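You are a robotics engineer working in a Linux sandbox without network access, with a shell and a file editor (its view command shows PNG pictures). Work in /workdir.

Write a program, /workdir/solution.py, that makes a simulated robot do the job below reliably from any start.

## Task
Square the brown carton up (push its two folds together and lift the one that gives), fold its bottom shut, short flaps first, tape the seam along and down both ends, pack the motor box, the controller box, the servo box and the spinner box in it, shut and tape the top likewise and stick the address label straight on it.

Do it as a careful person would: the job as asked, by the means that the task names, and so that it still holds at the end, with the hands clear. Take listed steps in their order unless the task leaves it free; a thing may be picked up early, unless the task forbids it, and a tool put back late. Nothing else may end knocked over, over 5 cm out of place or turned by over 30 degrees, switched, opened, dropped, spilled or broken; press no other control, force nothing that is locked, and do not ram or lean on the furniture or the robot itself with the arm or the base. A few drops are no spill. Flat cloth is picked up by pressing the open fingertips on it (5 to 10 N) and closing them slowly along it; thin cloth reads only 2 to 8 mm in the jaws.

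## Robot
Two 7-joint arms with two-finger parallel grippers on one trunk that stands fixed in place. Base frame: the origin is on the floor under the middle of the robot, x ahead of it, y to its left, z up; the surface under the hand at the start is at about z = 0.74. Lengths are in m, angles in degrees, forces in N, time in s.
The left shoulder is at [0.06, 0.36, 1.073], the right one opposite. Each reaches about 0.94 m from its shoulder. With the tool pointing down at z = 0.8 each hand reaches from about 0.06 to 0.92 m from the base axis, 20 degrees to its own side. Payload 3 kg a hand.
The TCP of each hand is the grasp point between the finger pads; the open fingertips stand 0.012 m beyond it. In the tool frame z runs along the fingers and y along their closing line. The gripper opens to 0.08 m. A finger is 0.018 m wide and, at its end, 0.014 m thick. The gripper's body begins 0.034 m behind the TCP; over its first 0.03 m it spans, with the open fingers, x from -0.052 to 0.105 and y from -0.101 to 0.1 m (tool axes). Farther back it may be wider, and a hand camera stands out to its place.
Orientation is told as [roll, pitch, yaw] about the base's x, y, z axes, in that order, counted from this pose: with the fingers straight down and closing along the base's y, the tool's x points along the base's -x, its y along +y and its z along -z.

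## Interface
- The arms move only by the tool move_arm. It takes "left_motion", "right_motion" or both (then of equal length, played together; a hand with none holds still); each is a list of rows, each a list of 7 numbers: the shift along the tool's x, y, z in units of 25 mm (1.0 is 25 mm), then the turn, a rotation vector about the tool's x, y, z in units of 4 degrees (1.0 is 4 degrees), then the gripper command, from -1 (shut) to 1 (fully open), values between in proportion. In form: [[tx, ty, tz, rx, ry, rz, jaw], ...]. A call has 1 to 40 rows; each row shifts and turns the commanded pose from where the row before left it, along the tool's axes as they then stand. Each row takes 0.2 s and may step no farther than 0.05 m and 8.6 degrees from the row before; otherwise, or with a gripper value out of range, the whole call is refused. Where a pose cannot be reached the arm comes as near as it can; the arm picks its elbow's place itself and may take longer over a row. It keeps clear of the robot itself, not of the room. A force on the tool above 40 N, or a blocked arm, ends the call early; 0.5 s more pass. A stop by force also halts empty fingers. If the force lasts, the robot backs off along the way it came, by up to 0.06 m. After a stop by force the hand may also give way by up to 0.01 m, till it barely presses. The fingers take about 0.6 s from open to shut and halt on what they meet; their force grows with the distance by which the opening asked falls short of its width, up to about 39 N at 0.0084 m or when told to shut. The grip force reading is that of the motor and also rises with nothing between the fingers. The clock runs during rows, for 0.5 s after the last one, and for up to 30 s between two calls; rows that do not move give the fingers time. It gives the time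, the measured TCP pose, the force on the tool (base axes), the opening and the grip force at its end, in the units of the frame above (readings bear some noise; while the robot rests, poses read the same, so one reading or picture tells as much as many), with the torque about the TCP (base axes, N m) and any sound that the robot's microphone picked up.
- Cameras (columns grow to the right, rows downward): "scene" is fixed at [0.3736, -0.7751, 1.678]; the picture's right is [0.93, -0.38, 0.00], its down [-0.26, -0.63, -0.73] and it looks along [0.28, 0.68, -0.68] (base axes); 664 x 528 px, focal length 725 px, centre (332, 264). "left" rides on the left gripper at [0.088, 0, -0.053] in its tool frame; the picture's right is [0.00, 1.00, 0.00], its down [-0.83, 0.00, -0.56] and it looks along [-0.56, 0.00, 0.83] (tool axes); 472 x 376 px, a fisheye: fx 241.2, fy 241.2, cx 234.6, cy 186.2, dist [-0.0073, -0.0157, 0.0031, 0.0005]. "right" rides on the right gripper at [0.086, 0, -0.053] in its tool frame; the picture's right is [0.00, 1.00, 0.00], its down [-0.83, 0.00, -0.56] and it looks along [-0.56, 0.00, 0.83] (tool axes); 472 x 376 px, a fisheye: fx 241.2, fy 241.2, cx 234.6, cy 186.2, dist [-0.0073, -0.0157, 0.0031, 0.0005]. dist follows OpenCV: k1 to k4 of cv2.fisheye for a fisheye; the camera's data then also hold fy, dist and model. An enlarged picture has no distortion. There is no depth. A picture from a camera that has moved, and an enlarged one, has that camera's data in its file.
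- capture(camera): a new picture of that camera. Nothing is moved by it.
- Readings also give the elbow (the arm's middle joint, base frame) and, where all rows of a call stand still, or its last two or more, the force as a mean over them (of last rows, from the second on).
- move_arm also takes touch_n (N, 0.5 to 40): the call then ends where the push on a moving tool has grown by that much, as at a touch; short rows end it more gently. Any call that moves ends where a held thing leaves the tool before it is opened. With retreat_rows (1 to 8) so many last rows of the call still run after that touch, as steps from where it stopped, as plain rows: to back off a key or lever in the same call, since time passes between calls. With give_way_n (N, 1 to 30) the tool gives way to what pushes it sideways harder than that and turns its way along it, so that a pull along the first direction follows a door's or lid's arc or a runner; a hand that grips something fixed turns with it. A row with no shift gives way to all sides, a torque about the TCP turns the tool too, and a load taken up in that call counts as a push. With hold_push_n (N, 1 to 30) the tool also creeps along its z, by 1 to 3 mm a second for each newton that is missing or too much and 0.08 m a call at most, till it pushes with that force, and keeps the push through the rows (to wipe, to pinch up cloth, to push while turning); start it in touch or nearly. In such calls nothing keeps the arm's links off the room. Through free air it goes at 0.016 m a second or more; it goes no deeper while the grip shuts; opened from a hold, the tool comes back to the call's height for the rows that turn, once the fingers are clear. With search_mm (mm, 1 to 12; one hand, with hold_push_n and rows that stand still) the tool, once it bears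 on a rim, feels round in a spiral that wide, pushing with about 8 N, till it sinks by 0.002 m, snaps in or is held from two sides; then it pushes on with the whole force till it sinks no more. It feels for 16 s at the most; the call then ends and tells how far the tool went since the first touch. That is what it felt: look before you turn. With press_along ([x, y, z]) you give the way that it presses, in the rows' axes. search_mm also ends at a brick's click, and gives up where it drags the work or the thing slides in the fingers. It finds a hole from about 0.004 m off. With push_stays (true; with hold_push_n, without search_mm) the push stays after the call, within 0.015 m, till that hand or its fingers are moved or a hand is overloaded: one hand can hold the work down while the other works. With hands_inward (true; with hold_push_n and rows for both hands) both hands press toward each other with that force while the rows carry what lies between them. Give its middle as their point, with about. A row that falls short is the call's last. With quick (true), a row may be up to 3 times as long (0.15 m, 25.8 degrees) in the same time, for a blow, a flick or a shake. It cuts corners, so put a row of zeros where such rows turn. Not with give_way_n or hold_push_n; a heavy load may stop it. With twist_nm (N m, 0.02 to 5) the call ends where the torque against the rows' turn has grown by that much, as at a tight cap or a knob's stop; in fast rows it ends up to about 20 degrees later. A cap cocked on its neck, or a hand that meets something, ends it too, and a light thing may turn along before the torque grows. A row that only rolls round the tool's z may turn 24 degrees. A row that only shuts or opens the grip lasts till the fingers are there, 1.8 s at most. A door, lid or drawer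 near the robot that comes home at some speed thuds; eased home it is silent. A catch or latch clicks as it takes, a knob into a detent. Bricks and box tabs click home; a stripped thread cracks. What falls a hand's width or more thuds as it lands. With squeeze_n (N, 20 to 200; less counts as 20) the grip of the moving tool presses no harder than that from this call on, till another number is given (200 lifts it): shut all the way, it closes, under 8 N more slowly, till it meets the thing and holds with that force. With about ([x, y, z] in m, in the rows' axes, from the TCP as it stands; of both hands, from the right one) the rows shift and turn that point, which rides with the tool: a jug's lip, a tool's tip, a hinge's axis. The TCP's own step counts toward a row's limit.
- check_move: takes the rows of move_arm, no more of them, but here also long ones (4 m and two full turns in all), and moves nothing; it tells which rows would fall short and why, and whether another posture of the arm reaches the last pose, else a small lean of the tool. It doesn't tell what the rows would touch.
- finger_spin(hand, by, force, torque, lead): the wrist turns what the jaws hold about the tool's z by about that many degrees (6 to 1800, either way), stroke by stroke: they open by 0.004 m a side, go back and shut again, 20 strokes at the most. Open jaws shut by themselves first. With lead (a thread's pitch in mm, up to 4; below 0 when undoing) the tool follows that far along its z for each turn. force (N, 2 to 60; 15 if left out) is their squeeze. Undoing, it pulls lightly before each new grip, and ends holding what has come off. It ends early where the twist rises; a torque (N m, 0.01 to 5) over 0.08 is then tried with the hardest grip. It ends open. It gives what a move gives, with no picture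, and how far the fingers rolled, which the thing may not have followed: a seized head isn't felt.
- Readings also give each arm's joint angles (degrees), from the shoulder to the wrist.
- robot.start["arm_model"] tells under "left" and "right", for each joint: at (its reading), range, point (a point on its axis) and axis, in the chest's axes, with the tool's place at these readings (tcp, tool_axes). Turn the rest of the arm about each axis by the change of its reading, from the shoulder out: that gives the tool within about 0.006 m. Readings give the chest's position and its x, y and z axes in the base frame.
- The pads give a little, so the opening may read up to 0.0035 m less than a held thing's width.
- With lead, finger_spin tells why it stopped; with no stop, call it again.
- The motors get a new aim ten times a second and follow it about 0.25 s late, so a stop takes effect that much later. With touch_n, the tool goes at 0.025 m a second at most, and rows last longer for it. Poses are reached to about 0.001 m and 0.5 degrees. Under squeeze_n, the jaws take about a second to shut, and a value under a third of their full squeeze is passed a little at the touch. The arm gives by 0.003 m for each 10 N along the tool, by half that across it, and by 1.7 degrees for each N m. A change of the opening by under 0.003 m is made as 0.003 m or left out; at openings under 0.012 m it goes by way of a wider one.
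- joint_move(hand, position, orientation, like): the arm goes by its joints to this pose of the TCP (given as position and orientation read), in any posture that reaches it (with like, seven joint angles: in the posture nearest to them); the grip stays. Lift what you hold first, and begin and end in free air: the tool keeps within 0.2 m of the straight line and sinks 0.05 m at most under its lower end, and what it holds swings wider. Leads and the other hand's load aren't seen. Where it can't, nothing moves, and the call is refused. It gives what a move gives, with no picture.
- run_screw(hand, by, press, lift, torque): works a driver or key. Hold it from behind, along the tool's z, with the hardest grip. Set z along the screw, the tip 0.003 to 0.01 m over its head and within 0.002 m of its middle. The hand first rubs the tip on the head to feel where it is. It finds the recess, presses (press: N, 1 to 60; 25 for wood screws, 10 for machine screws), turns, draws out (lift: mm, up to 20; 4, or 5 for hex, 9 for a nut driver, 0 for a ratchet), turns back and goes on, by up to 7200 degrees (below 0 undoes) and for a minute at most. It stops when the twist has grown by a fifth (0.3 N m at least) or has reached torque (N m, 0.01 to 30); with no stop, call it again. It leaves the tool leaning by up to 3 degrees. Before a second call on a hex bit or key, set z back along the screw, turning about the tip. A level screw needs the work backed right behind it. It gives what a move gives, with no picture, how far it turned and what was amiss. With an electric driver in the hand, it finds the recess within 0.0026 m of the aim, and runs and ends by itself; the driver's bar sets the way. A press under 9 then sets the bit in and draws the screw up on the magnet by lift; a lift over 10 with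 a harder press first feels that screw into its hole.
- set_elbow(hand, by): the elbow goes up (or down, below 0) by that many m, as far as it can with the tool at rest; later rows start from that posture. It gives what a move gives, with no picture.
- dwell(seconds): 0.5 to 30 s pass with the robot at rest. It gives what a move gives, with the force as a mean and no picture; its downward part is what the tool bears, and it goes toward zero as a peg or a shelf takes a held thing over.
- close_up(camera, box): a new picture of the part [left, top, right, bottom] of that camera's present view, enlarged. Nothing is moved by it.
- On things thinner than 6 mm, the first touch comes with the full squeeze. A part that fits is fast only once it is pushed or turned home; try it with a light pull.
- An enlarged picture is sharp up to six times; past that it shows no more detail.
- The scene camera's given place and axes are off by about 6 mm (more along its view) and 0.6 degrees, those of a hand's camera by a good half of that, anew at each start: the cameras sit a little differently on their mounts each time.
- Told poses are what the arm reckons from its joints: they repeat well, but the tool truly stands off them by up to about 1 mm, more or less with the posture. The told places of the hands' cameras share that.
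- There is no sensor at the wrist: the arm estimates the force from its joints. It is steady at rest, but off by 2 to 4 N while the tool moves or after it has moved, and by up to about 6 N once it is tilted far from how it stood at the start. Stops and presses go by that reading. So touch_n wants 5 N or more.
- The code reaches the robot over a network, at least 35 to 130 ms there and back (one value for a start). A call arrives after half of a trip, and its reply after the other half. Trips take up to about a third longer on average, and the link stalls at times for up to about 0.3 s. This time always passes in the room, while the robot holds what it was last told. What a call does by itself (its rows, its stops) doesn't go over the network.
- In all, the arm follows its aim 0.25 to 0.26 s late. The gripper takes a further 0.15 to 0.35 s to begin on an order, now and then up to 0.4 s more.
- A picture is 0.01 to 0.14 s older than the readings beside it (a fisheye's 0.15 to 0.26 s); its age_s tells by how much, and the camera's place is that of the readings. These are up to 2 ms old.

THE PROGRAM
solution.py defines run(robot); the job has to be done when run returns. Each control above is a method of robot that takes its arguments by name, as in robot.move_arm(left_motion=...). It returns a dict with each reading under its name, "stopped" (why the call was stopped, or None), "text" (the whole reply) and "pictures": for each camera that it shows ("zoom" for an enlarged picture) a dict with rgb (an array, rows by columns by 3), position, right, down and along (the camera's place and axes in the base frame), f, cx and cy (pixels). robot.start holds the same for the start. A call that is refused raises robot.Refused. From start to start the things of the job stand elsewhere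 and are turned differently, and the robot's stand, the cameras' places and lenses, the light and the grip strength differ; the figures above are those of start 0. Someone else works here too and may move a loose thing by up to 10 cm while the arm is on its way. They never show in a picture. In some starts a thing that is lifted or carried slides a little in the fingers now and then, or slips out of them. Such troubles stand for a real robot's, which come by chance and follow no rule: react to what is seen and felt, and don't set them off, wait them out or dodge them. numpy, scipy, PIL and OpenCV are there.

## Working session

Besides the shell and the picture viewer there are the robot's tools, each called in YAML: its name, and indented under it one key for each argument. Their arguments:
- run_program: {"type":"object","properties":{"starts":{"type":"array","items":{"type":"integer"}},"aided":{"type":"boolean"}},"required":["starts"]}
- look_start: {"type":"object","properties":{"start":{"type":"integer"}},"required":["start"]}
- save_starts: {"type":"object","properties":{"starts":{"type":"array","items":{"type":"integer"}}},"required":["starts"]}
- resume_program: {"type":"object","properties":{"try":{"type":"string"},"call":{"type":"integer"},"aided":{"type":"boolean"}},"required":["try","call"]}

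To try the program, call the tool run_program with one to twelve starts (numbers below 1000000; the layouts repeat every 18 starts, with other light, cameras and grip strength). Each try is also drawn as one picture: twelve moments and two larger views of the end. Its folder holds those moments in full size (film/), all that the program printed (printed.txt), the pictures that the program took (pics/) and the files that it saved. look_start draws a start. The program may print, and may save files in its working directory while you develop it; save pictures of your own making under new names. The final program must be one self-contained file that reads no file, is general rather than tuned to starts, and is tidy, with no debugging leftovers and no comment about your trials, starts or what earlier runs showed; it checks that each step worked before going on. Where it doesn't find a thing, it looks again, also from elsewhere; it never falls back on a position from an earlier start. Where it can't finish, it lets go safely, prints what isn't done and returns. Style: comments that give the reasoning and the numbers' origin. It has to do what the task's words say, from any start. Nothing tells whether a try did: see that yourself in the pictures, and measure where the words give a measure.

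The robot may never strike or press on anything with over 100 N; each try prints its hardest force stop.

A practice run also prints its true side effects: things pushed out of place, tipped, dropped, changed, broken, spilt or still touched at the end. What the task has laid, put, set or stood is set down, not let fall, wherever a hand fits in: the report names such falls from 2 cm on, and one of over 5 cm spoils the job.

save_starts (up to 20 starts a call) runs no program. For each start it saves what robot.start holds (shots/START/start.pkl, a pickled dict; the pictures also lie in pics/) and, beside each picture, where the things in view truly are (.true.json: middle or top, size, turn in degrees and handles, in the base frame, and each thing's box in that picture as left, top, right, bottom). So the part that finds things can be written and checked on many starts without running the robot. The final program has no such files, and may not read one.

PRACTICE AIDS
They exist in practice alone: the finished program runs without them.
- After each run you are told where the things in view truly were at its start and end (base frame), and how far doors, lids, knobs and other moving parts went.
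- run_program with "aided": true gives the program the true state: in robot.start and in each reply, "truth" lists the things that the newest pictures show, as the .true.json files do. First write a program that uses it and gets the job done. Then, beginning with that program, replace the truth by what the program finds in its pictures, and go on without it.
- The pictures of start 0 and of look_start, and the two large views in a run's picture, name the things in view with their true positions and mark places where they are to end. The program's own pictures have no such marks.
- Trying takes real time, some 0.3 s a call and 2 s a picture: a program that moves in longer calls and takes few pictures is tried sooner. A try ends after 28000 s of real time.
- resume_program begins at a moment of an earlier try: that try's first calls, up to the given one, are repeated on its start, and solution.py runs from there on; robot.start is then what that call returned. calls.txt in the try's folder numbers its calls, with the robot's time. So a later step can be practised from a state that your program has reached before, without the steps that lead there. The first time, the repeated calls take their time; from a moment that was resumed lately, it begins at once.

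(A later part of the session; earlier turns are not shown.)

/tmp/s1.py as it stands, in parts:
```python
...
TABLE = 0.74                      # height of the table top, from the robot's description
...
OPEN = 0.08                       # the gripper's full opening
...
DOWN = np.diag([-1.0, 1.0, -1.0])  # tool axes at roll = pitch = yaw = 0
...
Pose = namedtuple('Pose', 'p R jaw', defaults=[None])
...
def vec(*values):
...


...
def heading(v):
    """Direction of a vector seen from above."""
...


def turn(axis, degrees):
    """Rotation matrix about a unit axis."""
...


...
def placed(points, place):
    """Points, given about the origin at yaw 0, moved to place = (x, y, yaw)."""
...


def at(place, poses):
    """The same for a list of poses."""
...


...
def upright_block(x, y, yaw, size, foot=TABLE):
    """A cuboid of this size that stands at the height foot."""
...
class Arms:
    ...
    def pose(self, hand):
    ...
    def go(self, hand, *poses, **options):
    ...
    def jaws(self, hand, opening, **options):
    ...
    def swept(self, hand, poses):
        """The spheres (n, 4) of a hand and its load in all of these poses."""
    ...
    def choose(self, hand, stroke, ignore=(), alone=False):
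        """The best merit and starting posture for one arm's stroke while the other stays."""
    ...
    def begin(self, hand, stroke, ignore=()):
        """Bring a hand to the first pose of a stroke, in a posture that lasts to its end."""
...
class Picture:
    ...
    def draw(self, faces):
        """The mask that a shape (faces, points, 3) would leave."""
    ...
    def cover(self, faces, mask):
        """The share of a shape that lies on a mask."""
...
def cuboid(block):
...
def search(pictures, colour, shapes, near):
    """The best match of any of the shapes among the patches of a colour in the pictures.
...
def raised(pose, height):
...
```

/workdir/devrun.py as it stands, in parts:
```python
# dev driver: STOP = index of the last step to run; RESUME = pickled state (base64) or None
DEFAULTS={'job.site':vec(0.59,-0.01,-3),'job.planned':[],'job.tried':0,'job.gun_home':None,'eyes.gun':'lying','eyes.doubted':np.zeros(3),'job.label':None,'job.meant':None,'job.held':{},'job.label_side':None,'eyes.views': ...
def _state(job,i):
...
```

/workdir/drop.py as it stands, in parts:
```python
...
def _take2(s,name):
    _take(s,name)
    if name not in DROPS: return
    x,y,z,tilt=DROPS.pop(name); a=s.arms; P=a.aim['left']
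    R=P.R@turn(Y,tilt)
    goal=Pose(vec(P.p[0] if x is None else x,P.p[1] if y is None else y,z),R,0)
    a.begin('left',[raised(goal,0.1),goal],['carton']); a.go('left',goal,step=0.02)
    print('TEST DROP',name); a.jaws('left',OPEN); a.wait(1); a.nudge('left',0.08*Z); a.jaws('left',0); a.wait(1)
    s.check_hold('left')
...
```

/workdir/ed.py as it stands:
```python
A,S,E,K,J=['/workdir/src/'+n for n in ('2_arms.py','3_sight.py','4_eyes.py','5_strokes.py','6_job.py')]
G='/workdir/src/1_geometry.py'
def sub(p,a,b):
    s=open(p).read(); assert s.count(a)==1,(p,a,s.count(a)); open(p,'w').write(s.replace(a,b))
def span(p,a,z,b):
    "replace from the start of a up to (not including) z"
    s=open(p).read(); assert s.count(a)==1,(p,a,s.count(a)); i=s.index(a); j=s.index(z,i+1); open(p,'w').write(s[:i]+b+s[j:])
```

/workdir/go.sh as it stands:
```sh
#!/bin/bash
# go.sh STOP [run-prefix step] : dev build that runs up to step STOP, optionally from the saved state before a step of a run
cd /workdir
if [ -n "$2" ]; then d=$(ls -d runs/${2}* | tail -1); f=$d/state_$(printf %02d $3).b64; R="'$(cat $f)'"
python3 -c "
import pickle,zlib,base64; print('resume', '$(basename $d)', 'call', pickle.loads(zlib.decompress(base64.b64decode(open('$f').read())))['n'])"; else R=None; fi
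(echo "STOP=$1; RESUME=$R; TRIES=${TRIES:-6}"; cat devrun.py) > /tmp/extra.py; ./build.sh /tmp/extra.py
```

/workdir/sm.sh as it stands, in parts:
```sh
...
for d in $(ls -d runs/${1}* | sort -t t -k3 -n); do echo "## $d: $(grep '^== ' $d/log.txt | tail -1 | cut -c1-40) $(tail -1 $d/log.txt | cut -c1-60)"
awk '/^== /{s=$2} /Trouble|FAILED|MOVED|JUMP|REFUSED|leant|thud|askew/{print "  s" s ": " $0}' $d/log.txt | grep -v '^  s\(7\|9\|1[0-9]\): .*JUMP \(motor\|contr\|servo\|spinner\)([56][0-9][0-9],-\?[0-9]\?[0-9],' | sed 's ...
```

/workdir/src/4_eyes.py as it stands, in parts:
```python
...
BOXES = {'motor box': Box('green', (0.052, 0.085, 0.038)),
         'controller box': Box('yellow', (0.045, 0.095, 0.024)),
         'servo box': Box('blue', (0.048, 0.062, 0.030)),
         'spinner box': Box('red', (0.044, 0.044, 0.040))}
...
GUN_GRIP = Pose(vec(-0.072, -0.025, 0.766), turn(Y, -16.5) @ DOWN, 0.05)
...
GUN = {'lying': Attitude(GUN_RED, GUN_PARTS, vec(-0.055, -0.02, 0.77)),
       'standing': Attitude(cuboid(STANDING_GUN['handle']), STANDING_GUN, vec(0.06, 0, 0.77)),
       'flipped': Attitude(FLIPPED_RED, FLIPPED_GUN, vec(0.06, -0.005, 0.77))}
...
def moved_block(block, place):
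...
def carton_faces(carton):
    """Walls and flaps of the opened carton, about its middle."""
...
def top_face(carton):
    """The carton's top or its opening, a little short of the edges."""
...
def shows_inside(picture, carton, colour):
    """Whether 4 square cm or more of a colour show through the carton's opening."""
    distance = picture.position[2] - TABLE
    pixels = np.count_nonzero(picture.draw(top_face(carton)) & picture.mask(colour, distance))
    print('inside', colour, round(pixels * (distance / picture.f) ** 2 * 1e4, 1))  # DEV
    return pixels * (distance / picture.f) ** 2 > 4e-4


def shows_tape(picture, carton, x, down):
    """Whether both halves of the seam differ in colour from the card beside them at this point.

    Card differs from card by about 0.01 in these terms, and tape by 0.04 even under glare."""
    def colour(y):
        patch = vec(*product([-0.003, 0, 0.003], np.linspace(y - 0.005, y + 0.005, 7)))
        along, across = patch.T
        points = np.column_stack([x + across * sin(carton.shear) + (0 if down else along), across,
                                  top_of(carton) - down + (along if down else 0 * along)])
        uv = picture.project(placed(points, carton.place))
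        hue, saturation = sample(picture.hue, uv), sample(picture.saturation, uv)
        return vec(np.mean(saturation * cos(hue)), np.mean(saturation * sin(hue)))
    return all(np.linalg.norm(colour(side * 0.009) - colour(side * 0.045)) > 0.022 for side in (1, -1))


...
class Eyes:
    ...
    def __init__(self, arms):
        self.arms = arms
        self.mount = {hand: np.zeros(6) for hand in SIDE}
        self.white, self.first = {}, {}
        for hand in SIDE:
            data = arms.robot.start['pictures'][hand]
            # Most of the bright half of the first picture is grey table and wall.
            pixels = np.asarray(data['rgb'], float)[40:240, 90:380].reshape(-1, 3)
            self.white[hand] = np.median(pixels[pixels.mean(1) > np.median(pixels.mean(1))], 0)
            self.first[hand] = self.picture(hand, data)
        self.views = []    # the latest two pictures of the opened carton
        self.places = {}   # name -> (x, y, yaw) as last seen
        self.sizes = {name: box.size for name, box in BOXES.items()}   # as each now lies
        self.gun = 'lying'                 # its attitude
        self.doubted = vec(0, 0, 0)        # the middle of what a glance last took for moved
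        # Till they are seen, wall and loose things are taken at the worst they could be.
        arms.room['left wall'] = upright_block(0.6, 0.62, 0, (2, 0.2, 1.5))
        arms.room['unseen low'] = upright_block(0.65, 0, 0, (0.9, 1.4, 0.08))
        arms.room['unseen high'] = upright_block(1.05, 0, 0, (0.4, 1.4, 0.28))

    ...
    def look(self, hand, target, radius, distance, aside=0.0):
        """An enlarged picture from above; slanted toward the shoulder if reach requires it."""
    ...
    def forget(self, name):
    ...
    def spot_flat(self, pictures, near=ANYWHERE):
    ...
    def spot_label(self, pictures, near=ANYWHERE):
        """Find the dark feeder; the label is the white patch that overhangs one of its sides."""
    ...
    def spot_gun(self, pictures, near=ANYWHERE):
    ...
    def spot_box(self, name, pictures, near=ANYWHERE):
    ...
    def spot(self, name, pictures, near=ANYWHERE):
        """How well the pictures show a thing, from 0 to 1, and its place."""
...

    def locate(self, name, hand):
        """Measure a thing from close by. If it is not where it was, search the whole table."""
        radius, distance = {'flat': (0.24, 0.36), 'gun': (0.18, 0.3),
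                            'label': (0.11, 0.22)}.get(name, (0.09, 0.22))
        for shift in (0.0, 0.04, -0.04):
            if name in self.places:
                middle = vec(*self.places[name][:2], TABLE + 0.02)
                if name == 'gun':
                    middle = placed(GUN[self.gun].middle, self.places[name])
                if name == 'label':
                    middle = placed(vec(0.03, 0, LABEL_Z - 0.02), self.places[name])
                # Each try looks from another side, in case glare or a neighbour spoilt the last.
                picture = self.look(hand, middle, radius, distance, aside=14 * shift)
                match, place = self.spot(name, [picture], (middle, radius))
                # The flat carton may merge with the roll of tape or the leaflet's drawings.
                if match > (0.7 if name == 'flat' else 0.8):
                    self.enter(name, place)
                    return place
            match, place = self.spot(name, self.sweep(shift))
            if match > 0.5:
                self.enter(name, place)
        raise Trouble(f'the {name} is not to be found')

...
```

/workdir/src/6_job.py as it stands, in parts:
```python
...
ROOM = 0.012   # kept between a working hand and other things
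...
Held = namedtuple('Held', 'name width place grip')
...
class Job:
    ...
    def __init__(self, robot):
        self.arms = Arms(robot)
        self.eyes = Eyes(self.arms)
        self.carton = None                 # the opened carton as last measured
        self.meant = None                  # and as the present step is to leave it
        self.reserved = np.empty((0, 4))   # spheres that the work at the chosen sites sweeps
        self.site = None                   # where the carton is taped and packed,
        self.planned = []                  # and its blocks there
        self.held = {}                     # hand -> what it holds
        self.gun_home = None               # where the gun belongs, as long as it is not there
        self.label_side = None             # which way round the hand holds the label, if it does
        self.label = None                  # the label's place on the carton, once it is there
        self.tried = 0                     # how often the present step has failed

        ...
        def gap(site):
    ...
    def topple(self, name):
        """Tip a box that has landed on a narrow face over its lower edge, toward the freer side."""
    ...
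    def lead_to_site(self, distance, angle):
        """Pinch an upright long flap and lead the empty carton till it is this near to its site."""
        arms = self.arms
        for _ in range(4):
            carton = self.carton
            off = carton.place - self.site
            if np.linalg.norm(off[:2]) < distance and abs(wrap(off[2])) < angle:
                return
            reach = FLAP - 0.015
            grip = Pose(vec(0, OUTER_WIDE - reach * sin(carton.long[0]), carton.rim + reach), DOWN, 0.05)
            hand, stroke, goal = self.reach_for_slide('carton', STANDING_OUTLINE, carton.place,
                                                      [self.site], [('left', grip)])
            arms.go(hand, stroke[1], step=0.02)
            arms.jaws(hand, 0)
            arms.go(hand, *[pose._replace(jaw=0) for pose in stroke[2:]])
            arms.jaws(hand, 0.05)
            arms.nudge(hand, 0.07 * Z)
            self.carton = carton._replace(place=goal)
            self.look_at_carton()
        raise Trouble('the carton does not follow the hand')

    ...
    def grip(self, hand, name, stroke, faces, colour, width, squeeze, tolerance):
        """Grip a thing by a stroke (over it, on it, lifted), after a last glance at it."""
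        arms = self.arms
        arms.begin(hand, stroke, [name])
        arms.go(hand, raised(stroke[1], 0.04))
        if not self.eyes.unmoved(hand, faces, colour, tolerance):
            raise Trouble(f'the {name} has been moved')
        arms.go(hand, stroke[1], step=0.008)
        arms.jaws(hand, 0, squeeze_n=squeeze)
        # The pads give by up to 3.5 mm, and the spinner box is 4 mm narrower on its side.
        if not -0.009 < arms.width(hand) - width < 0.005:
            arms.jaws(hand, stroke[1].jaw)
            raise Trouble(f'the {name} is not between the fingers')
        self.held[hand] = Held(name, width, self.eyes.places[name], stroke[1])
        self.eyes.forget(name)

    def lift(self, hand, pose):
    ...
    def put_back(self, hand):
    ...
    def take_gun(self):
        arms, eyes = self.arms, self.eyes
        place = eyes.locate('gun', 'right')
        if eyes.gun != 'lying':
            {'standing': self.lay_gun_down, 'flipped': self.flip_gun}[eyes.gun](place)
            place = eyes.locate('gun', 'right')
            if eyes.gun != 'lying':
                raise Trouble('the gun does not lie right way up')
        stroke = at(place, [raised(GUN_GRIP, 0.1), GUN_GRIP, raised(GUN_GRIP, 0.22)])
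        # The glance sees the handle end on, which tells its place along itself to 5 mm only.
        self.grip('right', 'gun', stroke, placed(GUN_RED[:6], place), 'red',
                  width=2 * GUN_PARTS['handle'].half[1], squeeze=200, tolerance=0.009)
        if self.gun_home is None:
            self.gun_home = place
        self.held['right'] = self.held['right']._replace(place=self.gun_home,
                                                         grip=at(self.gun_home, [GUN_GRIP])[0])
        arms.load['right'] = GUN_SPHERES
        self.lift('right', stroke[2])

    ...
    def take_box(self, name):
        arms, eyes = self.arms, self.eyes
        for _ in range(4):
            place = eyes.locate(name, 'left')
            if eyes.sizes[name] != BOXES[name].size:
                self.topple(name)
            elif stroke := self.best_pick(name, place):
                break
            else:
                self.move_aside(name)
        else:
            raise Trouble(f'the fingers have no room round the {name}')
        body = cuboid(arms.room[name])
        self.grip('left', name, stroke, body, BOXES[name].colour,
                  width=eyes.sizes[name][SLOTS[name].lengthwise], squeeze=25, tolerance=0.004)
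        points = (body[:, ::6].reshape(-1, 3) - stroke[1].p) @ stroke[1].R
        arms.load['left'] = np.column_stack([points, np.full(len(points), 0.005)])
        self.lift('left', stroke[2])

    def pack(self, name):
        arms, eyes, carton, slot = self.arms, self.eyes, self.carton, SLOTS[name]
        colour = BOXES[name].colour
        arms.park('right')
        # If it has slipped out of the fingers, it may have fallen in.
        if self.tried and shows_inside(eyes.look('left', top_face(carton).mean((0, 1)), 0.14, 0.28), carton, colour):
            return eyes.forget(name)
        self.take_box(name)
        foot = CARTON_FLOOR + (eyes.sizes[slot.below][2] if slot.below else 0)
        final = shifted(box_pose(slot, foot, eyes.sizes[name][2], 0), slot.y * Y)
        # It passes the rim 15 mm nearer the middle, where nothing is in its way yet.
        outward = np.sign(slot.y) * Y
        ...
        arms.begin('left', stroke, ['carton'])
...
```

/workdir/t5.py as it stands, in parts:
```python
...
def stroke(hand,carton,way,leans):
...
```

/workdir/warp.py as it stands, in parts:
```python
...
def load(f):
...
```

resume_program:
  try: "081_start17"
  call: 344
  aided: true

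```text
start 17: the program ran to its end; ended at 1084 s after 357 calls; force stops 0; side effects: none; picture: runs/084_start17/film.png
truly, at the start (base frame, m): brown carton middle [0.593, 0.048, 0.742], turned -72.0 degrees; motor box middle [0.538, 0.244, 0.759], turned -178.0 degrees; brown carton inside top [0.553, 0.035, 0.818], turned -72.0 degrees; controller box middle [0.748, 0.262, 0.752], turned 102.0 degrees; servo box middle [0.483, 0.365, 0.755], turned 113.0 degrees; spinner box middle [0.701, 0.409, 0.76], turned 132.0 degrees; address label middle [0.87, 0.296, 0.815], turned -60.0 degrees; brown carton back wall middle [0.64, -0.094, 0.751], turned to 178.0 degrees (shut 90.0, open 0.0); brown carton back bottom flap middle [0.558, -0.121, 0.751], turned to 0.0 degrees (shut 90.0, open 0.0); brown carton front bottom flap middle [0.511, 0.021, 0.742], turned to 0.0 degrees (shut 90.0, open 0.0); brown carton left wall middle [0.582, 0.081, 0.748], turned to 2.0 degrees (shut 90.0, open 0.0); brown carton right wall middle [0.651, -0.128, 0.744], turned to 2.0 degrees (shut 90.0, open 0.0); brown carton left bottom flap middle [0.503, 0.055, 0.748], turned to 0.0 degrees (shut 90.0, open 0.0); brown carton right bottom flap middle [0.572, -0.154, 0.744], turned to -0.0 degrees (shut 90.0, open 0.0); brown carton back top flap middle [0.722, -0.067, 0.751], turned to 0.0 degrees (shut 90.0, open 0.0); brown carton front top flap middle [0.675, 0.075, 0.742], turned to 0.0 degrees (shut 90.0, open 0.0)
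truly, at the end (base frame, m): brown carton middle [0.586, -0.08, 0.79], turned 178.0 degrees; motor box middle [0.587, 0.028, 0.763], turned -2.0 degrees; brown carton inside top [0.589, -0.003, 0.748], turned 178.0 degrees; controller box middle [0.586, 0.024, 0.794], turned 178.0 degrees; servo box middle [0.585, -0.052, 0.759], turned -92.0 degrees; spinner box middle [0.595, 0.117, 0.87], turned 131.0 degrees; address label middle [0.87, 0.296, 0.815], turned -60.0 degrees; brown carton front top flap middle [0.585, -0.117, 0.847], turned to -76.1 degrees (shut 90.0, open 0.0); brown carton back top flap middle [0.587, 0.111, 0.846], turned to -77.7 degrees (shut 90.0, open 0.0); brown carton right top flap middle [0.473, 0.0, 0.872], turned to -1.4 degrees (shut 90.0, open 0.0); brown carton back wall middle [0.586, 0.074, 0.79], turned to 92.2 degrees (shut 90.0, open 0.0); red tape gun middle [0.693, -0.349, 0.769], turned -5.0 degrees
truly, parts that move: brown carton back wall turns from 90 (shut) to 0 (open) degrees: 178 at the start, 45 to 178 on the way, 92.2 at the end; brown carton back bottom flap turns from 90 (shut) to 0 (open) degrees: 0 at the start, -0.2 to 90.7 on the way, 90.3 at the end; brown carton front bottom flap turns from 90 (shut) to 0 (open) degrees: 0 at the start, 0 to 90.6 on the way, 90.4 at the end; brown carton left wall turns from 90 (shut) to 0 (open) degrees: 2 at the start, 2 to 135 on the way, 87.8 at the end; brown carton right wall turns from 90 (shut) to 0 (open) degrees: 2 at the start, 2 to 135 on the way, 87.8 at the end; brown carton left bottom flap turns from 90 (shut) to 0 (open) degrees: 0 at the start, 0 to 171 on the way, 95.8 at the end; brown carton right bottom flap turns from 90 (shut) to 0 (open) degrees: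 -0 at the start, -0 to 172 on the way, 96.9 at the end; brown carton back top flap turns from 90 (shut) to 0 (open) degrees: 0 at the start, -137.4 to 1.6 on the way, -77.7 at the end
```

```bash
cd /workdir && grep -v '^  \[[0-9]*\][jdm].*| $' runs/084_start17/log.txt | sed 's/; the commanded pose[^|]*//; s/ q[-0-9,]* / /' | cut -c1-150 | head -70
```

```text
== 9 pack the motor box (after call 344, t=569.7, real 0)
  [345]j R 479,-232,1091 F0,1,0 w80  | kb=90 kt=-76 ft=-76 lw=88 rb=97 C=589,-78,790,y177,t90
  [348]j L 546,183,1006 F-1,-0,0 w80  | lb=96
spot motor box 0.97 [  0.539   0.245 182.43 ] err 0.6,0.9,0.4
  [355]m L 538,274,813 F-0,0,1 w72  | fb=90
  [360]m L 538,274,922 F-0,0,-2 w51  |  motor@l(-33,-1,5)
[364]m L 622,300,841 F-2,2,-1 w51 STOP stopped in row 5 (left hand): the arm was blocked (forearm on something outside)| kt=-101 rt=-6
Trouble: stopped in row 5 (left hand): the arm was blocked (forearm on something outside)
[365]d  the left wrist leant on something, up to 5 N | 
[366]m L 622,300,981 F-2,0,-1 w51  the left wrist leant on something, up to 5 N | kt=-76 rt=-2
[371]m L 538,275,772 F0,-0,-0 w51 STOP stopped in row 14 (left hand): the force on the tool changed by as much as was asked| 
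  [373]m L 537,274,893 F1,0,-0 w72  |  motor(539,245,759,y-178,t0)
  [377]j R 479,-231,1091 F1,1,-1 w80  | C=585,-82,790,y177,t90
carton 0.95 [ 0.586 -0.005 -2.528] sh-2 [ 0. -0.] [-75. -75.] err 0.0,-0.0,0.5 true lw88 [97, 96, 90, 90, -2, 0, -76, -76]
inside green 0.0
spot motor box 0.97 [0.539 0.246 1.846] err -0.0,0.8,-0.2
  [399]m L 537,274,921 F1,-0,-2 w51  |  motor@l(-32,-0,4)
  [406]m L 586,-2,857 F0,-1,0 w51  | rt=-1
  [410]m L 585,-18,975 F-1,-1,-1 w68  |  motor(587,27,763,y-2,t0)
inside green 45.8
== 10 pack the controller box (after call 412, t=674.0, real 61)
  [413]j R 450,-330,1100 F0,-2,-2 w80  | C=585,-81,790,y178,t90
spot controller box 0.99 [  0.748   0.263 102.652] err -0.1,0.7,0.7
  [426]m L 720,257,908 F0,-0,-1 w44  |  controller@l(-30,-0,-2)
Trouble: the left arm has no posture for its next stroke.
[432]m L 720,256,758 F-1,1,0 w44 STOP stopped in row 14 (left hand): the force on the tool changed by as much as was asked| 
  [434]m L 719,257,877 F1,-0,-0 w65  |  controller(748,263,752,y102,t0)
carton 0.94 [ 0.586 -0.004 -2.283] sh-2 [ 0. -0.] [-75. -75.] err 0.1,-0.0,-0.3 true lw88 [97, 96, 90, 90, -1, 0, -76, -76]
inside yellow 2.4
spot controller box 0.98 [  0.748   0.264 102.05 ] err -0.1,1.0,0.0
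  [460]m L 720,257,908 F-0,-1,-2 w44  |  controller@l(-29,-0,-1)
[467]m L 586,-4,801 F-0,1,0 w44 STOP stopped in row 23 (left hand): the force on the tool changed by as much as was asked|  motor@l(-42,-0,28)
  [469]m L 584,-18,961 F1,-1,-0 w61  |  motor(587,29,763,y-2,t0) controller(586,25,794,y178,t0)
inside yellow 61.0
== 11 pack the servo box (after call 471, t=759.3, real 104)
  [472]j R 450,-330,1100 F-1,1,-0 w80  | C=586,-79,790,y178,t90
spot servo box 0.99 [  0.482   0.367 113.194] err -0.7,1.5,0.2
  [486]m L 488,354,920 F-1,1,-1 w61  |  servo@l(9,-0,17)
[490]m L 625,300,897 F-1,2,-1 w61 STOP stopped in row 3 (left hand): the arm was blocked (hand on something outside)| lt=-4
Trouble: stopped in row 3 (left hand): the arm was blocked (hand on something outside)
[491]d  the left wrist leant on something, up to 6 N | 
[492]m L 626,300,979 F-3,2,-1 w61  the left wrist leant on something, up to 5 N | lt=-1
[497]m L 489,353,770 F-2,-0,0 w61 STOP stopped in row 14 (left hand): the force on the tool changed by as much as was asked| 
  [499]m L 489,353,890 F0,1,-0 w80  |  servo(484,365,755,y113,t0)
carton 0.94 [ 0.586 -0.002 -1.927] sh-2 [ 0. -0.] [-75. -75.] err 0.1,0.4,0.1 true lw88 [97, 96, 90, 90, -1, -1, -76, -76]
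inside blue 0.0
spot servo box 0.99 [  0.484   0.366 112.974] err -0.4,1.0,-0.0
  [525]m L 489,353,920 F-1,1,-1 w61  |  servo@l(10,-0,18)
  [528]j L 588,85,955 F-0,-0,-1 w61  |  servo@l(9,0,20)
  [533]m L 585,-40,777 F1,-2,2 w61  | ft=-77
[534]m L 586,-40,776 F2,0,2 w61 STOP stopped in row 2 (left hand): the force on the tool changed by as much as was asked| ft=-78
  [535]m L 585,-40,777 F2,-0,1 w78  | ft=-77
  [536]m L 586,-26,972 F1,-0,-0 w78  | ft=-76 servo(585,-52,759,y-92,t0)
inside blue 29.5
== 12 pack the spinner box (after call 538, t=859.9, real 151)
  [539]j R 450,-330,1100 F1,-1,-0 w80  | C=586,-80,790,y178,t90
spot spinner box 0.99 [  0.701   0.41  311.857] err -0.5,1.1,-0.1
  [553]m L 704,413,924 F-1,-0,-1 w43  |  spinner@l(1,0,15)
TEST DROP spinner box
  [557]m L 600,128,961 F-0,-0,-1 w80  | kt=-78 spinner(595,117,870,y131,t12)
Trouble: the spinner box has slipped out of the fingers.
carton 0.92 [ 0.586 -0.002 -1.743] sh-2 [ 0. -0.] [-77. -75.] err -0.1,0.5,0.3 true lw88 [97, 96, 90, 90, -1, -1, -78, -76]
inside red 0.0
spot spinner box 0.24 [  0.627   0.062 -11.978] err 31.8,-55.1,37.0
spot spinner box 0.83 [  0.757  -0.342 304.646] err 161.9,-459.3,-6.4
spot spinner box 0.57 [  0.743  -0.327 -17.918] err 147.7,-444.0,31.1
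Trouble: the right camera cannot be brought to look at [ 0.49 -0.24  0.74].
[603]m L 668,-291,922 F2,-2,-1 w0  left hand out of reach, approached as far as the arm can: row 5 (row 5: the arm would meet the other arm; short by 
carton 0.91 [ 0.586 -0.003 -1.739] sh-2 [ 0. -0.] [-77. -75.] err -0.2,0.5,0.3 true lw88 [97, 96, 90, 90, -1, -1, -78, -76]
inside red 0.0
```

```bash
cd /workdir && grep -n "gun_home" src/6_job.py | cut -c1-150; grep -n "def upright_block" -A4 src/1_geometry.py; grep -n "^SPREAD " src/5_strokes.py; sed -n '/^def placed/,/^def [a-z]*(/p;/^def at(/,/^$/p' src/1_geometry.py | head -20; grep -n "ANYWHERE" src/*.py | cut -c1-120
```

```text
92:        self.gun_home = None               # where the gun belongs, as long as it is not there
555:            self.gun_home = None
575:        goal = (place if self.gun_home is None else self.gun_home) - 0.08 * X
607:        if self.gun_home is None:
608:            self.gun_home = place
609:        self.held['right'] = self.held['right']._replace(place=self.gun_home,
610:                                                         grip=at(self.gun_home, [GUN_GRIP])[0])
623:        if self.gun_home is not None:
624:            off = self.eyes.locate('gun', 'right') - self.gun_home
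109:def upright_block(x, y, yaw, size, foot=TABLE):
110-    """A cuboid of this size that stands at the height foot."""
111-    half = np.asarray(size, float) / 2
112-    return Block(vec(x, y, foot + half[2]), turn(Z, yaw), half)
113-
95:SPREAD = -75   # bent out to 137 degrees, the long flaps come back to this
def placed(points, place):
    """Points, given about the origin at yaw 0, moved to place = (x, y, yaw)."""
    return points @ turn(Z, place[2]).T + vec(place[0], place[1], 0)


def at(place, poses):
def at(place, poses):
    """The same for a list of poses."""
    return [Pose(placed(pose.p, place), turn(Z, place[2]) @ pose.R, pose.jaw) for pose in poses]

src/4_eyes.py:67:ANYWHERE = (vec(0.62, -0.05), 0.7)   # a circle round the whole table
src/4_eyes.py:367:    def spot_flat(self, pictures, near=ANYWHERE):
src/4_eyes.py:387:    def spot_label(self, pictures, near=ANYWHERE):
src/4_eyes.py:410:    def spot_gun(self, pictures, near=ANYWHERE):
src/4_eyes.py:421:    def spot_box(self, name, pictures, near=ANYWHERE):
src/4_eyes.py:435:    def spot(self, name, pictures, near=ANYWHERE):
src/4_eyes.py:528:            match, index, place = search(self.sweep(shift), 'card', [*map(carton_faces, shapes)], ANYW
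```

```bash
cd /workdir && python3 - <<'EOF'
from ed import *
sub(E,"""ANYWHERE = (vec(0.62, -0.05), 0.7)   # a circle round the whole table
""","""# Circles to search in: the whole table, and the left hand's part of it. That leaves out the
# gun, whose red hub looks much like the spinner box.
ANYWHERE, LEFT_PART = (vec(0.62, -0.05), 0.7), (vec(0.62, 0.3), 0.5)
""")
sub(E,"def spot_flat(self, pictures, near=ANYWHERE)","def spot_flat(self, pictures, near)")
sub(E,"def spot_label(self, pictures, near=ANYWHERE)","def spot_label(self, pictures, near)")
sub(E,"def spot_gun(self, pictures, near=ANYWHERE)","def spot_gun(self, pictures, near)")
sub(E,"def spot_box(self, name, pictures, near=ANYWHERE)","def spot_box(self, name, pictures, near)")
span(E,"""    def spot(self, name, pictures, near=ANYWHERE):""","""    def locate(self""","""    def spot(self, name, pictures, near=None):
        \"\"\"How well the pictures show a thing, from 0 to 1, and its place.\"\"\"
        if name in BOXES:
            return self.spot_box(name, pictures, near or LEFT_PART)
        finder = {'flat': self.spot_flat, 'label': self.spot_label, 'gun': self.spot_gun}[name]
        return finder(pictures, near or ANYWHERE)

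""")
sub(E,"Whether 4 square cm","Whether 8 square cm")
sub(E,"** 2 > 4e-4","** 2 > 8e-4")
sub(E,"""def shows_tape(picture""","""def on_flap(picture, carton, name):
    \"\"\"The block of a box that lies on a spread long flap, or None.\"\"\"
    for flap in placed(carton_faces(carton), carton.place)[[7, 10]]:
        body = upright_block(0, 0, 0, BOXES[name].size, flap[:, 2].mean())
        match, _, place = search([picture], BOXES[name].colour, [cuboid(body)], (flap.mean(0), 0.12))
        if match > 0.6 and picture.cover(placed(cuboid(body), place), picture.draw(flap[None])) > 0.3:
            return moved_block(body, place)
    return None


def shows_tape(picture""")
sub(J,"""        # If it has slipped out of the fingers, it may have fallen in.
        if self.tried and shows_inside(eyes.look('left', top_face(carton).mean((0, 1)), 0.14, 0.28), carton, colour):
            return eyes.forget(name)
""","""        # If it has slipped out of the fingers on its way, it may have fallen on a flap or in.
        if self.tried:
            picture = eyes.look('left', top_face(carton).mean((0, 1)), 0.2, 0.3)
            if body := on_flap(picture, carton, name):
                self.fetch_from_flap(name, body)
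            elif shows_inside(picture, carton, colour):
                return eyes.forget(name)
""")
sub(J,"""    def pack(self, name):""","""    def fetch_from_flap(self, name, body):
        \"\"\"Take a box off a flap and set it down where it was picked up.\"\"\"
        arms, width = self.arms, 2 * body.half[0]

        def handiest(middle, yaw):
            grips = [Pose(middle, turn(Z, yaw + way) @ DOWN, OPEN) for way in (90, -90)]
            return max(grips, key=lambda grip: min(arms.choose('left', [grip], ['carton'])[0],
                                                   arms.gap(arms.swept('left', [grip]), ['table']) + 0.5))
        self.eyes.forget(name)
        home = self.picked
        grip = handiest(body.centre + 0.005 * Z, heading(body.R[:, 0]))
        arms.begin('left', [raised(grip, 0.08), grip], ['carton'])
        arms.go('left', grip, step=0.008)
        arms.jaws('left', 0, squeeze_n=25)
        self.held['left'] = Held(name, min(arms.width('left'), width), home,
                                 handiest(vec(*home[:2], TABLE + body.half[2] - 0.003), home[2]))
        arms.load['left'] = vec([0, 0, 0, 0.05])
        self.lift('left', raised(grip, 0.1))
        self.put_back('left')

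    def pack(self, name):""")
sub(J,"""        body = cuboid(arms.room[name])
        self.grip(""","""        self.picked, body = place, cuboid(arms.room[name])
        self.grip(""")
sub(J,"""        self.label_side = None             # which""","""        self.picked = None                 # where the latest box was picked up
        self.label_side = None             # which""")
EOF
sed -i "s/DEFAULTS={/DEFAULTS={'job.picked':None,/" devrun.py
sed -i "s/a.begin('left',\[raised(goal,0.1),goal\],\['carton'\])/goal=max([goal._replace(R=turn(Z,w)@R) for w in range(0,360,45)],key=lambda g:min(a.choose('left',[raised(g,0.1),g])[0],a.gap(a.swept('left',[g,raised(g,0.1)]),['table'])*50)); a.begin('left',[raised(goal,0.1),goal],['carton'])/" drop.py
./drop.py 081_start17 9 13 "{'motor box':(0.62,0.33,0.83,-55),'servo box':(0.62,0.33,0.81,-55),'spinner box':(0.6,0.13,0.96,0),'controller box':(0.76,0.0,0.98,0)}"
```

```text
resume 081_start17 call 344
```

resume_program:
  try: "081_start17"
  call: 344
  aided: true

```text
start 17: the program ran to its end; ended at 936 s after 254 calls; force stops 0; side effects: none; picture: runs/085_start17/film.png
truly, at the start (base frame, m): brown carton middle [0.593, 0.048, 0.742], turned -72.0 degrees; motor box middle [0.538, 0.244, 0.759], turned -178.0 degrees; brown carton inside top [0.553, 0.035, 0.818], turned -72.0 degrees; controller box middle [0.748, 0.262, 0.752], turned 102.0 degrees; servo box middle [0.483, 0.365, 0.755], turned 113.0 degrees; spinner box middle [0.701, 0.409, 0.76], turned 132.0 degrees; address label middle [0.87, 0.296, 0.815], turned -60.0 degrees; brown carton back wall middle [0.64, -0.094, 0.751], turned to 178.0 degrees (shut 90.0, open 0.0); brown carton back bottom flap middle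 [0.558, -0.121, 0.751], turned to 0.0 degrees (shut 90.0, open 0.0); brown carton front bottom flap middle [0.511, 0.021, 0.742], turned to 0.0 degrees (shut 90.0, open 0.0); brown carton left wall middle [0.582, 0.081, 0.748], turned to 2.0 degrees (shut 90.0, open 0.0); brown carton right wall middle [0.651, -0.128, 0.744], turned to 2.0 degrees (shut 90.0, open 0.0); brown carton left bottom flap middle [0.503, 0.055, 0.748], turned to 0.0 degrees (shut 90.0, open 0.0); brown carton right bottom flap middle [0.572, -0.154, 0.744], turned to -0.0 degrees (shut 90.0, open 0.0); brown carton back top flap middle [0.722, -0.067, 0.751], turned to 0.0 degrees (shut 90.0, open 0.0); brown carton front top flap middle [0.675, 0.075, 0.742], turned to 0.0 degrees (shut 90.0, open 0.0)
truly, at the end (base frame, m): brown carton middle [0.591, -0.071, 0.79], turned 178.0 degrees; motor box middle [0.664, 0.291, 0.771], turned -134.0 degrees; brown carton inside top [0.594, 0.006, 0.748], turned 178.0 degrees; controller box middle [0.751, 0.26, 0.752], turned 103.0 degrees; servo box middle [0.483, 0.365, 0.755], turned 113.0 degrees; spinner box middle [0.701, 0.409, 0.76], turned 132.0 degrees; address label middle [0.87, 0.296, 0.815], turned -60.0 degrees; brown carton back top flap middle [0.593, 0.12, 0.847], turned to -75.7 degrees (shut 90.0, open 0.0); brown carton front top flap middle [0.59, -0.108, 0.847], turned to -75.8 degrees (shut 90.0, open 0.0); brown carton right top flap middle [0.479, 0.01, 0.872], turned to -0.0 degrees (shut 90.0, open 0.0); brown carton back wall middle [0.591, 0.083, 0.79], turned to 92.2 degrees (shut 90.0, open 0.0); red tape gun middle [0.693, -0.349, 0.769], turned -5.0 degrees; brown carton right wall middle [0.479, 0.01, 0.79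], turned to 87.8 degrees (shut 90.0, open 0.0)
truly, parts that move: brown carton back wall turns from 90 (shut) to 0 (open) degrees: 178 at the start, 92.2 to 178 on the way, 92.2 at the end; brown carton back bottom flap turns from 90 (shut) to 0 (open) degrees: 0 at the start, 0 to 90.4 on the way, 90.2 at the end; brown carton front bottom flap turns from 90 (shut) to 0 (open) degrees: 0 at the start, 0 to 90.4 on the way, 90.4 at the end; brown carton left wall turns from 90 (shut) to 0 (open) degrees: 2 at the start, 2 to 87.8 on the way, 87.8 at the end; brown carton right wall turns from 90 (shut) to 0 (open) degrees: 2 at the start, 2 to 87.8 on the way, 87.8 at the end; brown carton left bottom flap turns from 90 (shut) to 0 (open) degrees: 0 at the start, 0 to 96 on the way, 95.8 at the end; brown carton right bottom flap turns from 90 (shut) to 0 (open) degrees: -0 at the start, -0 to 97.1 on the way, 96.9 at the end; brown carton back top flap turns from 90 (shut) to 0 (open) degrees: 0 at the start, -75.8 to 0 on the way, -75.7 at the end
```

```bash
cd /workdir && grep -v '^  \[[0-9]*\][jdm].*| [a-z=0-9 -]*$' runs/085_start17/log.txt | grep -v '^  \[[0-9]*\]j\|^carton' | sed 's/; the commanded pose[^|]*//; s/ q[-0-9,]* / /' | cut -c1-150 | head -70
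```

```text
== 9 pack the motor box (after call 344, t=569.7, real 0)
spot motor box 0.97 [  0.539   0.245 182.46 ] err 0.6,1.0,0.5
  [360]m L 538,274,922 F-2,0,-3 w51  |  motor@l(-33,0,5)
TEST DROP motor box
  [366]m L 620,331,830 F0,-2,0 w80  |  motor(661,293,771,y-132,t17)
Trouble: the motor box has slipped out of the fingers.
inside green 0.0
spot motor box 0.92 [  0.663   0.297 228.358] err 1.9,3.8,0.4
MOVED? left green
Trouble: the motor box has been moved.
inside green 0.0
spot motor box 0.89 [  0.66    0.294 227.367] err -0.7,1.3,-0.6
  [420]m L 639,314,922 F-1,0,-1 w51  |  motor@l(-31,-0,-7)
[427]m L 590,0,845 F-0,-1,2 w51 STOP stopped in row 9 (left hand): the force on the tool changed by as much as was asked| 
[430]m L 589,3,846 F-1,-1,-0 w51 STOP stopped in row 4 (left hand): the force on the tool changed by as much as was asked| 
[433]m L 590,6,847 F0,-0,-0 w51 STOP stopped in row 4 (left hand): the force on the tool changed by as much as was asked| C=589,-77,790,y177,t90
[436]m L 590,10,848 F-0,-2,1 w51 STOP stopped in row 5 (left hand): the force on the tool changed by as much as was asked| 
Trouble: the motor box does not go down to its place.
  [438]m L 589,10,980 F0,0,-1 w51  | C=589,-77,790,y178,t90
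  [446]m L 639,314,890 F1,1,-1 w72  |  motor(663,292,771,y-133,t18)
inside green 0.0
spot motor box 0.90 [  0.661   0.296 227.078] err -2.2,3.6,0.1
  [469]m L 639,315,922 F-0,1,-1 w51  |  motor@l(-31,-0,-8)
[476]m L 590,2,845 F0,-1,0 w51 STOP stopped in row 9 (left hand): the force on the tool changed by as much as was asked| 
  [477]m L 590,2,850 F0,-0,-1 w51  | C=590,-76,790,y178,t90
[479]m L 590,5,846 F-1,-1,1 w51 STOP stopped in row 4 (left hand): the force on the tool changed by as much as was asked| 
[482]m L 590,8,847 F0,-1,1 w51 STOP stopped in row 4 (left hand): the force on the tool changed by as much as was asked| 
[485]m L 590,11,848 F-0,-2,1 w51 STOP stopped in row 4 (left hand): the force on the tool changed by as much as was asked| 
Trouble: the motor box does not go down to its place.
[493]m L 639,314,772 F-1,2,-1 w51 STOP stopped in row 14 (left hand): the force on the tool changed by as much as was asked| 
  [495]m L 639,315,891 F-0,1,-0 w72  |  motor(663,292,771,y-134,t18)
inside green 0.0
spot motor box 0.89 [  0.662   0.294 226.565] err -0.9,1.9,0.6
  [517]m L 641,313,772 F-0,0,1 w51  |  controller(751,260,752,y103,t0)
  [518]m L 640,314,921 F-1,1,-2 w51  |  motor@l(-30,0,-8)
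[525]m L 590,3,845 F1,-1,-0 w51 STOP stopped in row 9 (left hand): the force on the tool changed by as much as was asked| C=590,-75,790,y178,t90
[528]m L 591,6,846 F1,-0,-1 w51 STOP stopped in row 3 (left hand): the force on the tool changed by as much as was asked| C=590,-74,790,y178,t90
[531]m L 590,9,846 F0,-1,2 w51 STOP stopped in row 5 (left hand): the force on the tool changed by as much as was asked| 
[534]m L 591,12,847 F0,-1,-0 w51 STOP stopped in row 4 (left hand): the force on the tool changed by as much as was asked| C=590,-73,790,y178,t90
Trouble: the motor box does not go down to its place.
  [535]d  | C=590,-73,791,y178,t90
  [536]m L 590,14,980 F0,-2,-1 w51  | C=590,-73,790,y178,t90
[542]m L 641,313,772 F0,1,0 w51 STOP stopped in row 14 (left hand): the force on the tool changed by as much as was asked| 
  [544]m L 640,313,892 F-1,0,-0 w72  |  motor(663,291,771,y-134,t18)
inside green 0.0
spot motor box 0.89 [  0.663   0.293 226.468] err 0.1,2.1,0.5
  [567]m L 641,313,922 F-0,0,-1 w51  |  motor@l(-30,-1,-7)
[574]m L 590,5,845 F0,0,0 w51 STOP stopped in row 9 (left hand): the force on the tool changed by as much as was asked| C=591,-73,790,y178,t90
[577]m L 590,8,846 F-0,-1,0 w51 STOP stopped in row 5 (left hand): the force on the tool changed by as much as was asked| C=591,-72,790,y178,t90
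[580]m L 590,11,847 F-0,-0,-0 w51 STOP stopped in row 5 (left hand): the force on the tool changed by as much as was asked| 
  [581]m L 590,12,850 F1,-1,-0 w51  | C=591,-71,790,y178,t90
[583]m L 590,14,848 F1,-1,-1 w51 STOP stopped in row 4 (left hand): the force on the tool changed by as much as was asked| 
Trouble: the motor box does not go down to its place.
FAILED Trouble('6 attempts have failed') 
  [593]m L 641,312,889 F0,-0,-1 w72  |  motor(664,291,771,y-134,t18)
END 598 935.9 real 165
```

```bash
cd /workdir && python3 - <<'EOF'
from ed import *
import re
span(J,"""    def fetch_from_flap(self""","""    def pack(self""","""    def bring_back(self, name, body):
        \"\"\"Take a dropped box off whatever it has come to lie on, and set it down where it was at first.\"\"\"
        arms, home = self.arms, self.homes[name]
        width, _, height = 2 * body.half

        def handiest(middle, yaw):
            grips = [Pose(middle, turn(Z, yaw + way) @ DOWN, width + 0.024) for way in (90, -90)]
            return max(grips, key=lambda grip: arms.choose('left', [grip], ['carton'])[0]
                       + min(arms.gap(arms.swept('left', [grip]), ['table']), 0) / ROOM)
        self.eyes.forget(name)
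        grip = handiest(body.centre + 0.005 * Z, heading(body.R[:, 0]))
        arms.begin('left', [raised(grip, 0.08), grip], ['carton'])
        arms.go('left', grip, step=0.004, touch_n=8)
        arms.jaws('left', 0, squeeze_n=25)
        self.held['left'] = Held(name, min(arms.width('left'), width), home,
                                 handiest(vec(*home[:2], TABLE + height / 2 - 0.003), home[2]))
        arms.load['left'] = vec([0, 0, 0, 0.05])
        self.lift('left', raised(grip, 0.1))
        self.put_back('left')

""")
sub(J,"self.fetch_from_flap(name, body)","self.bring_back(name, body)")
sub(J,"""        for _ in range(4):
            place = eyes.locate(name, 'left')
            if eyes.sizes[name] != BOXES[name].size:
                self.topple(name)
""","""        for look in range(4):
            place = eyes.locate(name, 'left')
            if eyes.sizes[name] != BOXES[name].size:
                self.topple(name)
            # Flat on the table a box matches to 0.97 or better; leaning on another, to about 0.9.
            elif name in self.homes and eyes.match < 0.94 and not look:
                self.bring_back(name, arms.room[name])
""")
sub(J,"""        self.picked, body = place, cuboid(arms.room[name])
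""","""        body = cuboid(arms.room[name])
""")
sub(J,"""        self.picked = None                 # where the latest box was picked up
""","")
sub(J,"""        self.gun_home = None               # where the gun belongs, as long as it is not there
""","""        self.homes = {}                    # where things lay when they were first picked up
""")
sub(J,"""        self.held[hand] = Held(name, width, self.eyes.places[name], stroke[1])
""","""        self.held[hand] = Held(name, width, self.eyes.places[name], stroke[1])
        self.homes.setdefault(name, self.eyes.places[name])
""")
sub(J,"""            self.gun_home = None
""","""            del self.homes['gun']
""")
sub(J,"goal = (place if self.gun_home is None else self.gun_home) - 0.08 * X","goal = self.homes.get('gun', place) - 0.08 * X")
span(J,"""        if self.gun_home is None:
            self.gun_home = place""","""        arms.load['right'] = GUN""","""        home = self.homes['gun']
        self.held['right'] = self.held['right']._replace(place=home, grip=at(home, [GUN_GRIP])[0])
""")
sub(J,"""        if self.gun_home is not None:
            off = self.eyes.locate('gun', 'right') - self.gun_home""","""        if 'gun' in self.homes:
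            off = self.eyes.locate('gun', 'right') - self.homes['gun']""")
sub(J,"""        if self.tried:
            picture = eyes.look('left', top_face""","""        if name in self.homes:
            picture = eyes.look('left', top_face""")
sub(E,"""                match, place = self.spot(name, [picture], (middle, radius))
                # The flat carton may merge with the roll of tape or the leaflet's drawings.
                if match > (0.7""","""                self.match, place = self.spot(name, [picture], (middle, radius))
                # The flat carton may merge with the roll of tape or the leaflet's drawings.
                if self.match > (0.7""")
sub(E,"""        self.gun = 'lying'                 # its""","""        self.match = 0.0                   # how well the latest close look matched its thing
        self.gun = 'lying'                 # its""")
EOF
sed -i "s/'job.picked':None,/'job.homes':{},'eyes.match':1.0,/; s/'job.gun_home':None,//" devrun.py; grep -n "gun_home\|picked\b" src/*.py
./drop.py 081_start17 9 13 "{'motor box':(0.62,0.33,0.83,-55),'servo box':(0.62,0.33,0.81,-55),'spinner box':(0.6,0.13,0.96,0),'controller box':(0.76,0.0,0.98,0)}"
```

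```text
src/6_job.py:92:        self.homes = {}                    # where things lay when they were first picked up
src/6_job.py:213:        """Slide a box to a spot on the left hand's side that is free and where it can be picked up."""
resume 081_start17 call 344
```

resume_program:
  try: "081_start17"
  call: 344
  aided: true

```text
start 17: the program ran to its end; ended at 907 s after 241 calls; force stops 0; side effects: parcel controller was dropped, not set down; picture: runs/086_start17/film.png
truly, at the start (base frame, m): brown carton middle [0.593, 0.048, 0.742], turned -72.0 degrees; motor box middle [0.538, 0.244, 0.759], turned -178.0 degrees; brown carton inside top [0.553, 0.035, 0.818], turned -72.0 degrees; controller box middle [0.748, 0.262, 0.752], turned 102.0 degrees; servo box middle [0.483, 0.365, 0.755], turned 113.0 degrees; spinner box middle [0.701, 0.409, 0.76], turned 132.0 degrees; address label middle [0.87, 0.296, 0.815], turned -60.0 degrees; brown carton back wall middle [0.64, -0.094, 0.751], turned to 178.0 degrees (shut 90.0, open 0.0); brown carton back bottom flap middle [0.558, -0.121, 0.751], turned to 0.0 degrees (shut 90.0, open 0.0); brown carton front bottom flap middle [0.511, 0.021, 0.742], turned to 0.0 degrees (shut 90.0, open 0.0); brown carton left wall middle [0.582, 0.081, 0.748], turned to 2.0 degrees (shut 90.0, open 0.0); brown carton right wall middle [0.651, -0.128, 0.744], turned to 2.0 degrees (shut 90.0, open 0.0); brown carton left bottom flap middle [0.503, 0.055, 0.748], turned to 0.0 degrees (shut 90.0, open 0.0); brown carton right bottom flap middle [0.572, -0.154, 0.744], turned to -0.0 degrees (shut 90.0, open 0.0); brown carton back top flap middle [0.722, -0.067, 0.751], turned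 to 0.0 degrees (shut 90.0, open 0.0); brown carton front top flap middle [0.675, 0.075, 0.742], turned to 0.0 degrees (shut 90.0, open 0.0)
truly, at the end (base frame, m): brown carton middle [0.589, -0.077, 0.79], turned 177.0 degrees; motor box middle [0.591, 0.031, 0.763], turned -3.0 degrees; controller box middle [0.755, 0.052, 0.752], turned -78.0 degrees; servo box middle [0.483, 0.365, 0.755], turned 113.0 degrees; spinner box middle [0.701, 0.409, 0.76], turned 132.0 degrees; address label middle [0.87, 0.296, 0.815], turned -60.0 degrees; brown carton front top flap middle [0.587, -0.114, 0.847], turned to -76.1 degrees (shut 90.0, open 0.0); brown carton back top flap middle [0.592, 0.114, 0.847], turned to -75.8 degrees (shut 90.0, open 0.0); brown carton right top flap middle [0.478, 0.005, 0.872], turned to -0.0 degrees (shut 90.0, open 0.0); brown carton back wall middle [0.591, 0.077, 0.79], turned to 92.2 degrees (shut 90.0, open 0.0); red tape gun middle [0.693, -0.349, 0.769], turned -5.0 degrees; brown carton right wall middle [0.478, 0.005, 0.79], turned to 87.8 degrees (shut 90.0, open 0.0)
truly, parts that move: brown carton back wall turns from 90 (shut) to 0 (open) degrees: 178 at the start, 92.2 to 178 on the way, 92.2 at the end; brown carton back bottom flap turns from 90 (shut) to 0 (open) degrees: 0 at the start, 0 to 90.4 on the way, 90.4 at the end; brown carton front bottom flap turns from 90 (shut) to 0 (open) degrees: 0 at the start, 0 to 90.4 on the way, 90.4 at the end; brown carton left wall turns from 90 (shut) to 0 (open) degrees: 2 at the start, 2 to 87.8 on the way, 87.8 at the end; brown carton right wall turns from 90 (shut) to 0 (open) degrees: 2 at the start, 2 to 87.8 on the way, 87.8 at the end; brown carton left bottom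 flap turns from 90 (shut) to 0 (open) degrees: 0 at the start, 0 to 96 on the way, 96 at the end; brown carton right bottom flap turns from 90 (shut) to 0 (open) degrees: -0 at the start, -0 to 97.1 on the way, 97 at the end; brown carton back top flap turns from 90 (shut) to 0 (open) degrees: 0 at the start, -75.8 to 0 on the way, -75.8 at the end
```

```bash
cd /workdir && cat > lg.sh <<'EOF'
#!/bin/bash
# lg.sh RUN : terse log
grep -v '^  \[[0-9]*\][jdm].*| [a-z=0-9 -]*$' $(ls -d runs/$1* | tail -1)/log.txt | grep -v '^  \[[0-9]*\]j\|^carton\|changed by as much' | sed 's/; the commanded pose[^|]*//; s/ q[-0-9,]* / /' | cut -c1-${W:-130}
EOF
chmod +x lg.sh; ./lg.sh 086 | head -80
```

```text
== 9 pack the motor box (after call 344, t=569.7, real 0)
spot motor box 0.97 [  0.538   0.245 182.464] err 0.4,1.0,0.5
  [360]m L 537,274,922 F-1,-0,-2 w51  |  motor@l(-32,-0,5)
TEST DROP motor box
  [366]m L 620,330,830 F1,-1,-0 w80  |  motor(659,293,771,y-134,t17)
Trouble: the motor box has slipped out of the fingers.
inside green 0.0
spot motor box 0.90 [  0.66    0.296 225.765] err 0.7,2.9,-0.2
  [395]m L 659,296,864 F-1,-0,-1 w51  |  motor@l(-2,0,-7)
  [400]m L 539,246,764 F-0,-2,-1 w76  |  motor@l(-6,-0,5)
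  [401]m L 538,245,883 F0,-1,-1 w76  |  motor(539,240,759,y-177,t0)
spot motor box 0.97 [  0.539   0.241 182.855] err 0.4,0.8,-0.1
  [414]m L 538,270,923 F-0,-0,-2 w51  |  motor@l(-33,-1,5)
  [421]m L 590,1,858 F1,-1,-1 w51  | C=588,-77,790,y177,t90
  [425]m L 589,-14,974 F-0,1,0 w68  |  motor(591,31,763,y-3,t0)
inside green 46.3
== 10 pack the controller box (after call 427, t=696.4, real 72)
spot controller box 0.99 [  0.749   0.262 103.029] err -0.2,1.3,0.0
  [441]m L 721,256,907 F0,1,-2 w44  |  controller@l(-29,-0,-2)
TEST DROP controller box
  [449]m L 760,1,980 F1,-0,0 w80  |  controller(755,52,752,y-78,t180)
Trouble: the controller box has slipped out of the fingers.
inside yellow 0.0
spot controller box 0.97 [  0.752   0.054 102.408] err -2.7,2.2,0.4
spot controller box 0.98 [  0.753   0.053 282.328] err -2.0,1.5,0.3
Trouble: there is no free way to slide the controller box.
inside yellow 0.3
spot controller box 0.98 [  0.753   0.053 282.277] err -2.1,1.3,0.3
spot controller box 0.99 [  0.753   0.053 282.275] err -2.2,1.4,0.3
Trouble: there is no free way to slide the controller box.
inside yellow 0.4
spot controller box 0.98 [  0.753   0.053 102.239] err -2.1,1.4,0.2
spot controller box 0.98 [  0.753   0.053 102.34 ] err -2.0,1.5,0.3
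Trouble: there is no free way to slide the controller box.
inside yellow 0.0
spot controller box 0.98 [  0.753   0.053 102.311] err -2.2,1.5,0.3
spot controller box 0.99 [  0.753   0.053 282.246] err -2.2,1.4,0.2
Trouble: there is no free way to slide the controller box.
inside yellow 0.0
spot controller box 0.98 [  0.753   0.053 102.305] err -2.1,1.3,0.3
spot controller box 0.98 [  0.753   0.053 102.143] err -2.1,1.4,0.1
Trouble: there is no free way to slide the controller box.
FAILED Trouble('6 attempts have failed') 
END 585 907.2 real 173
```

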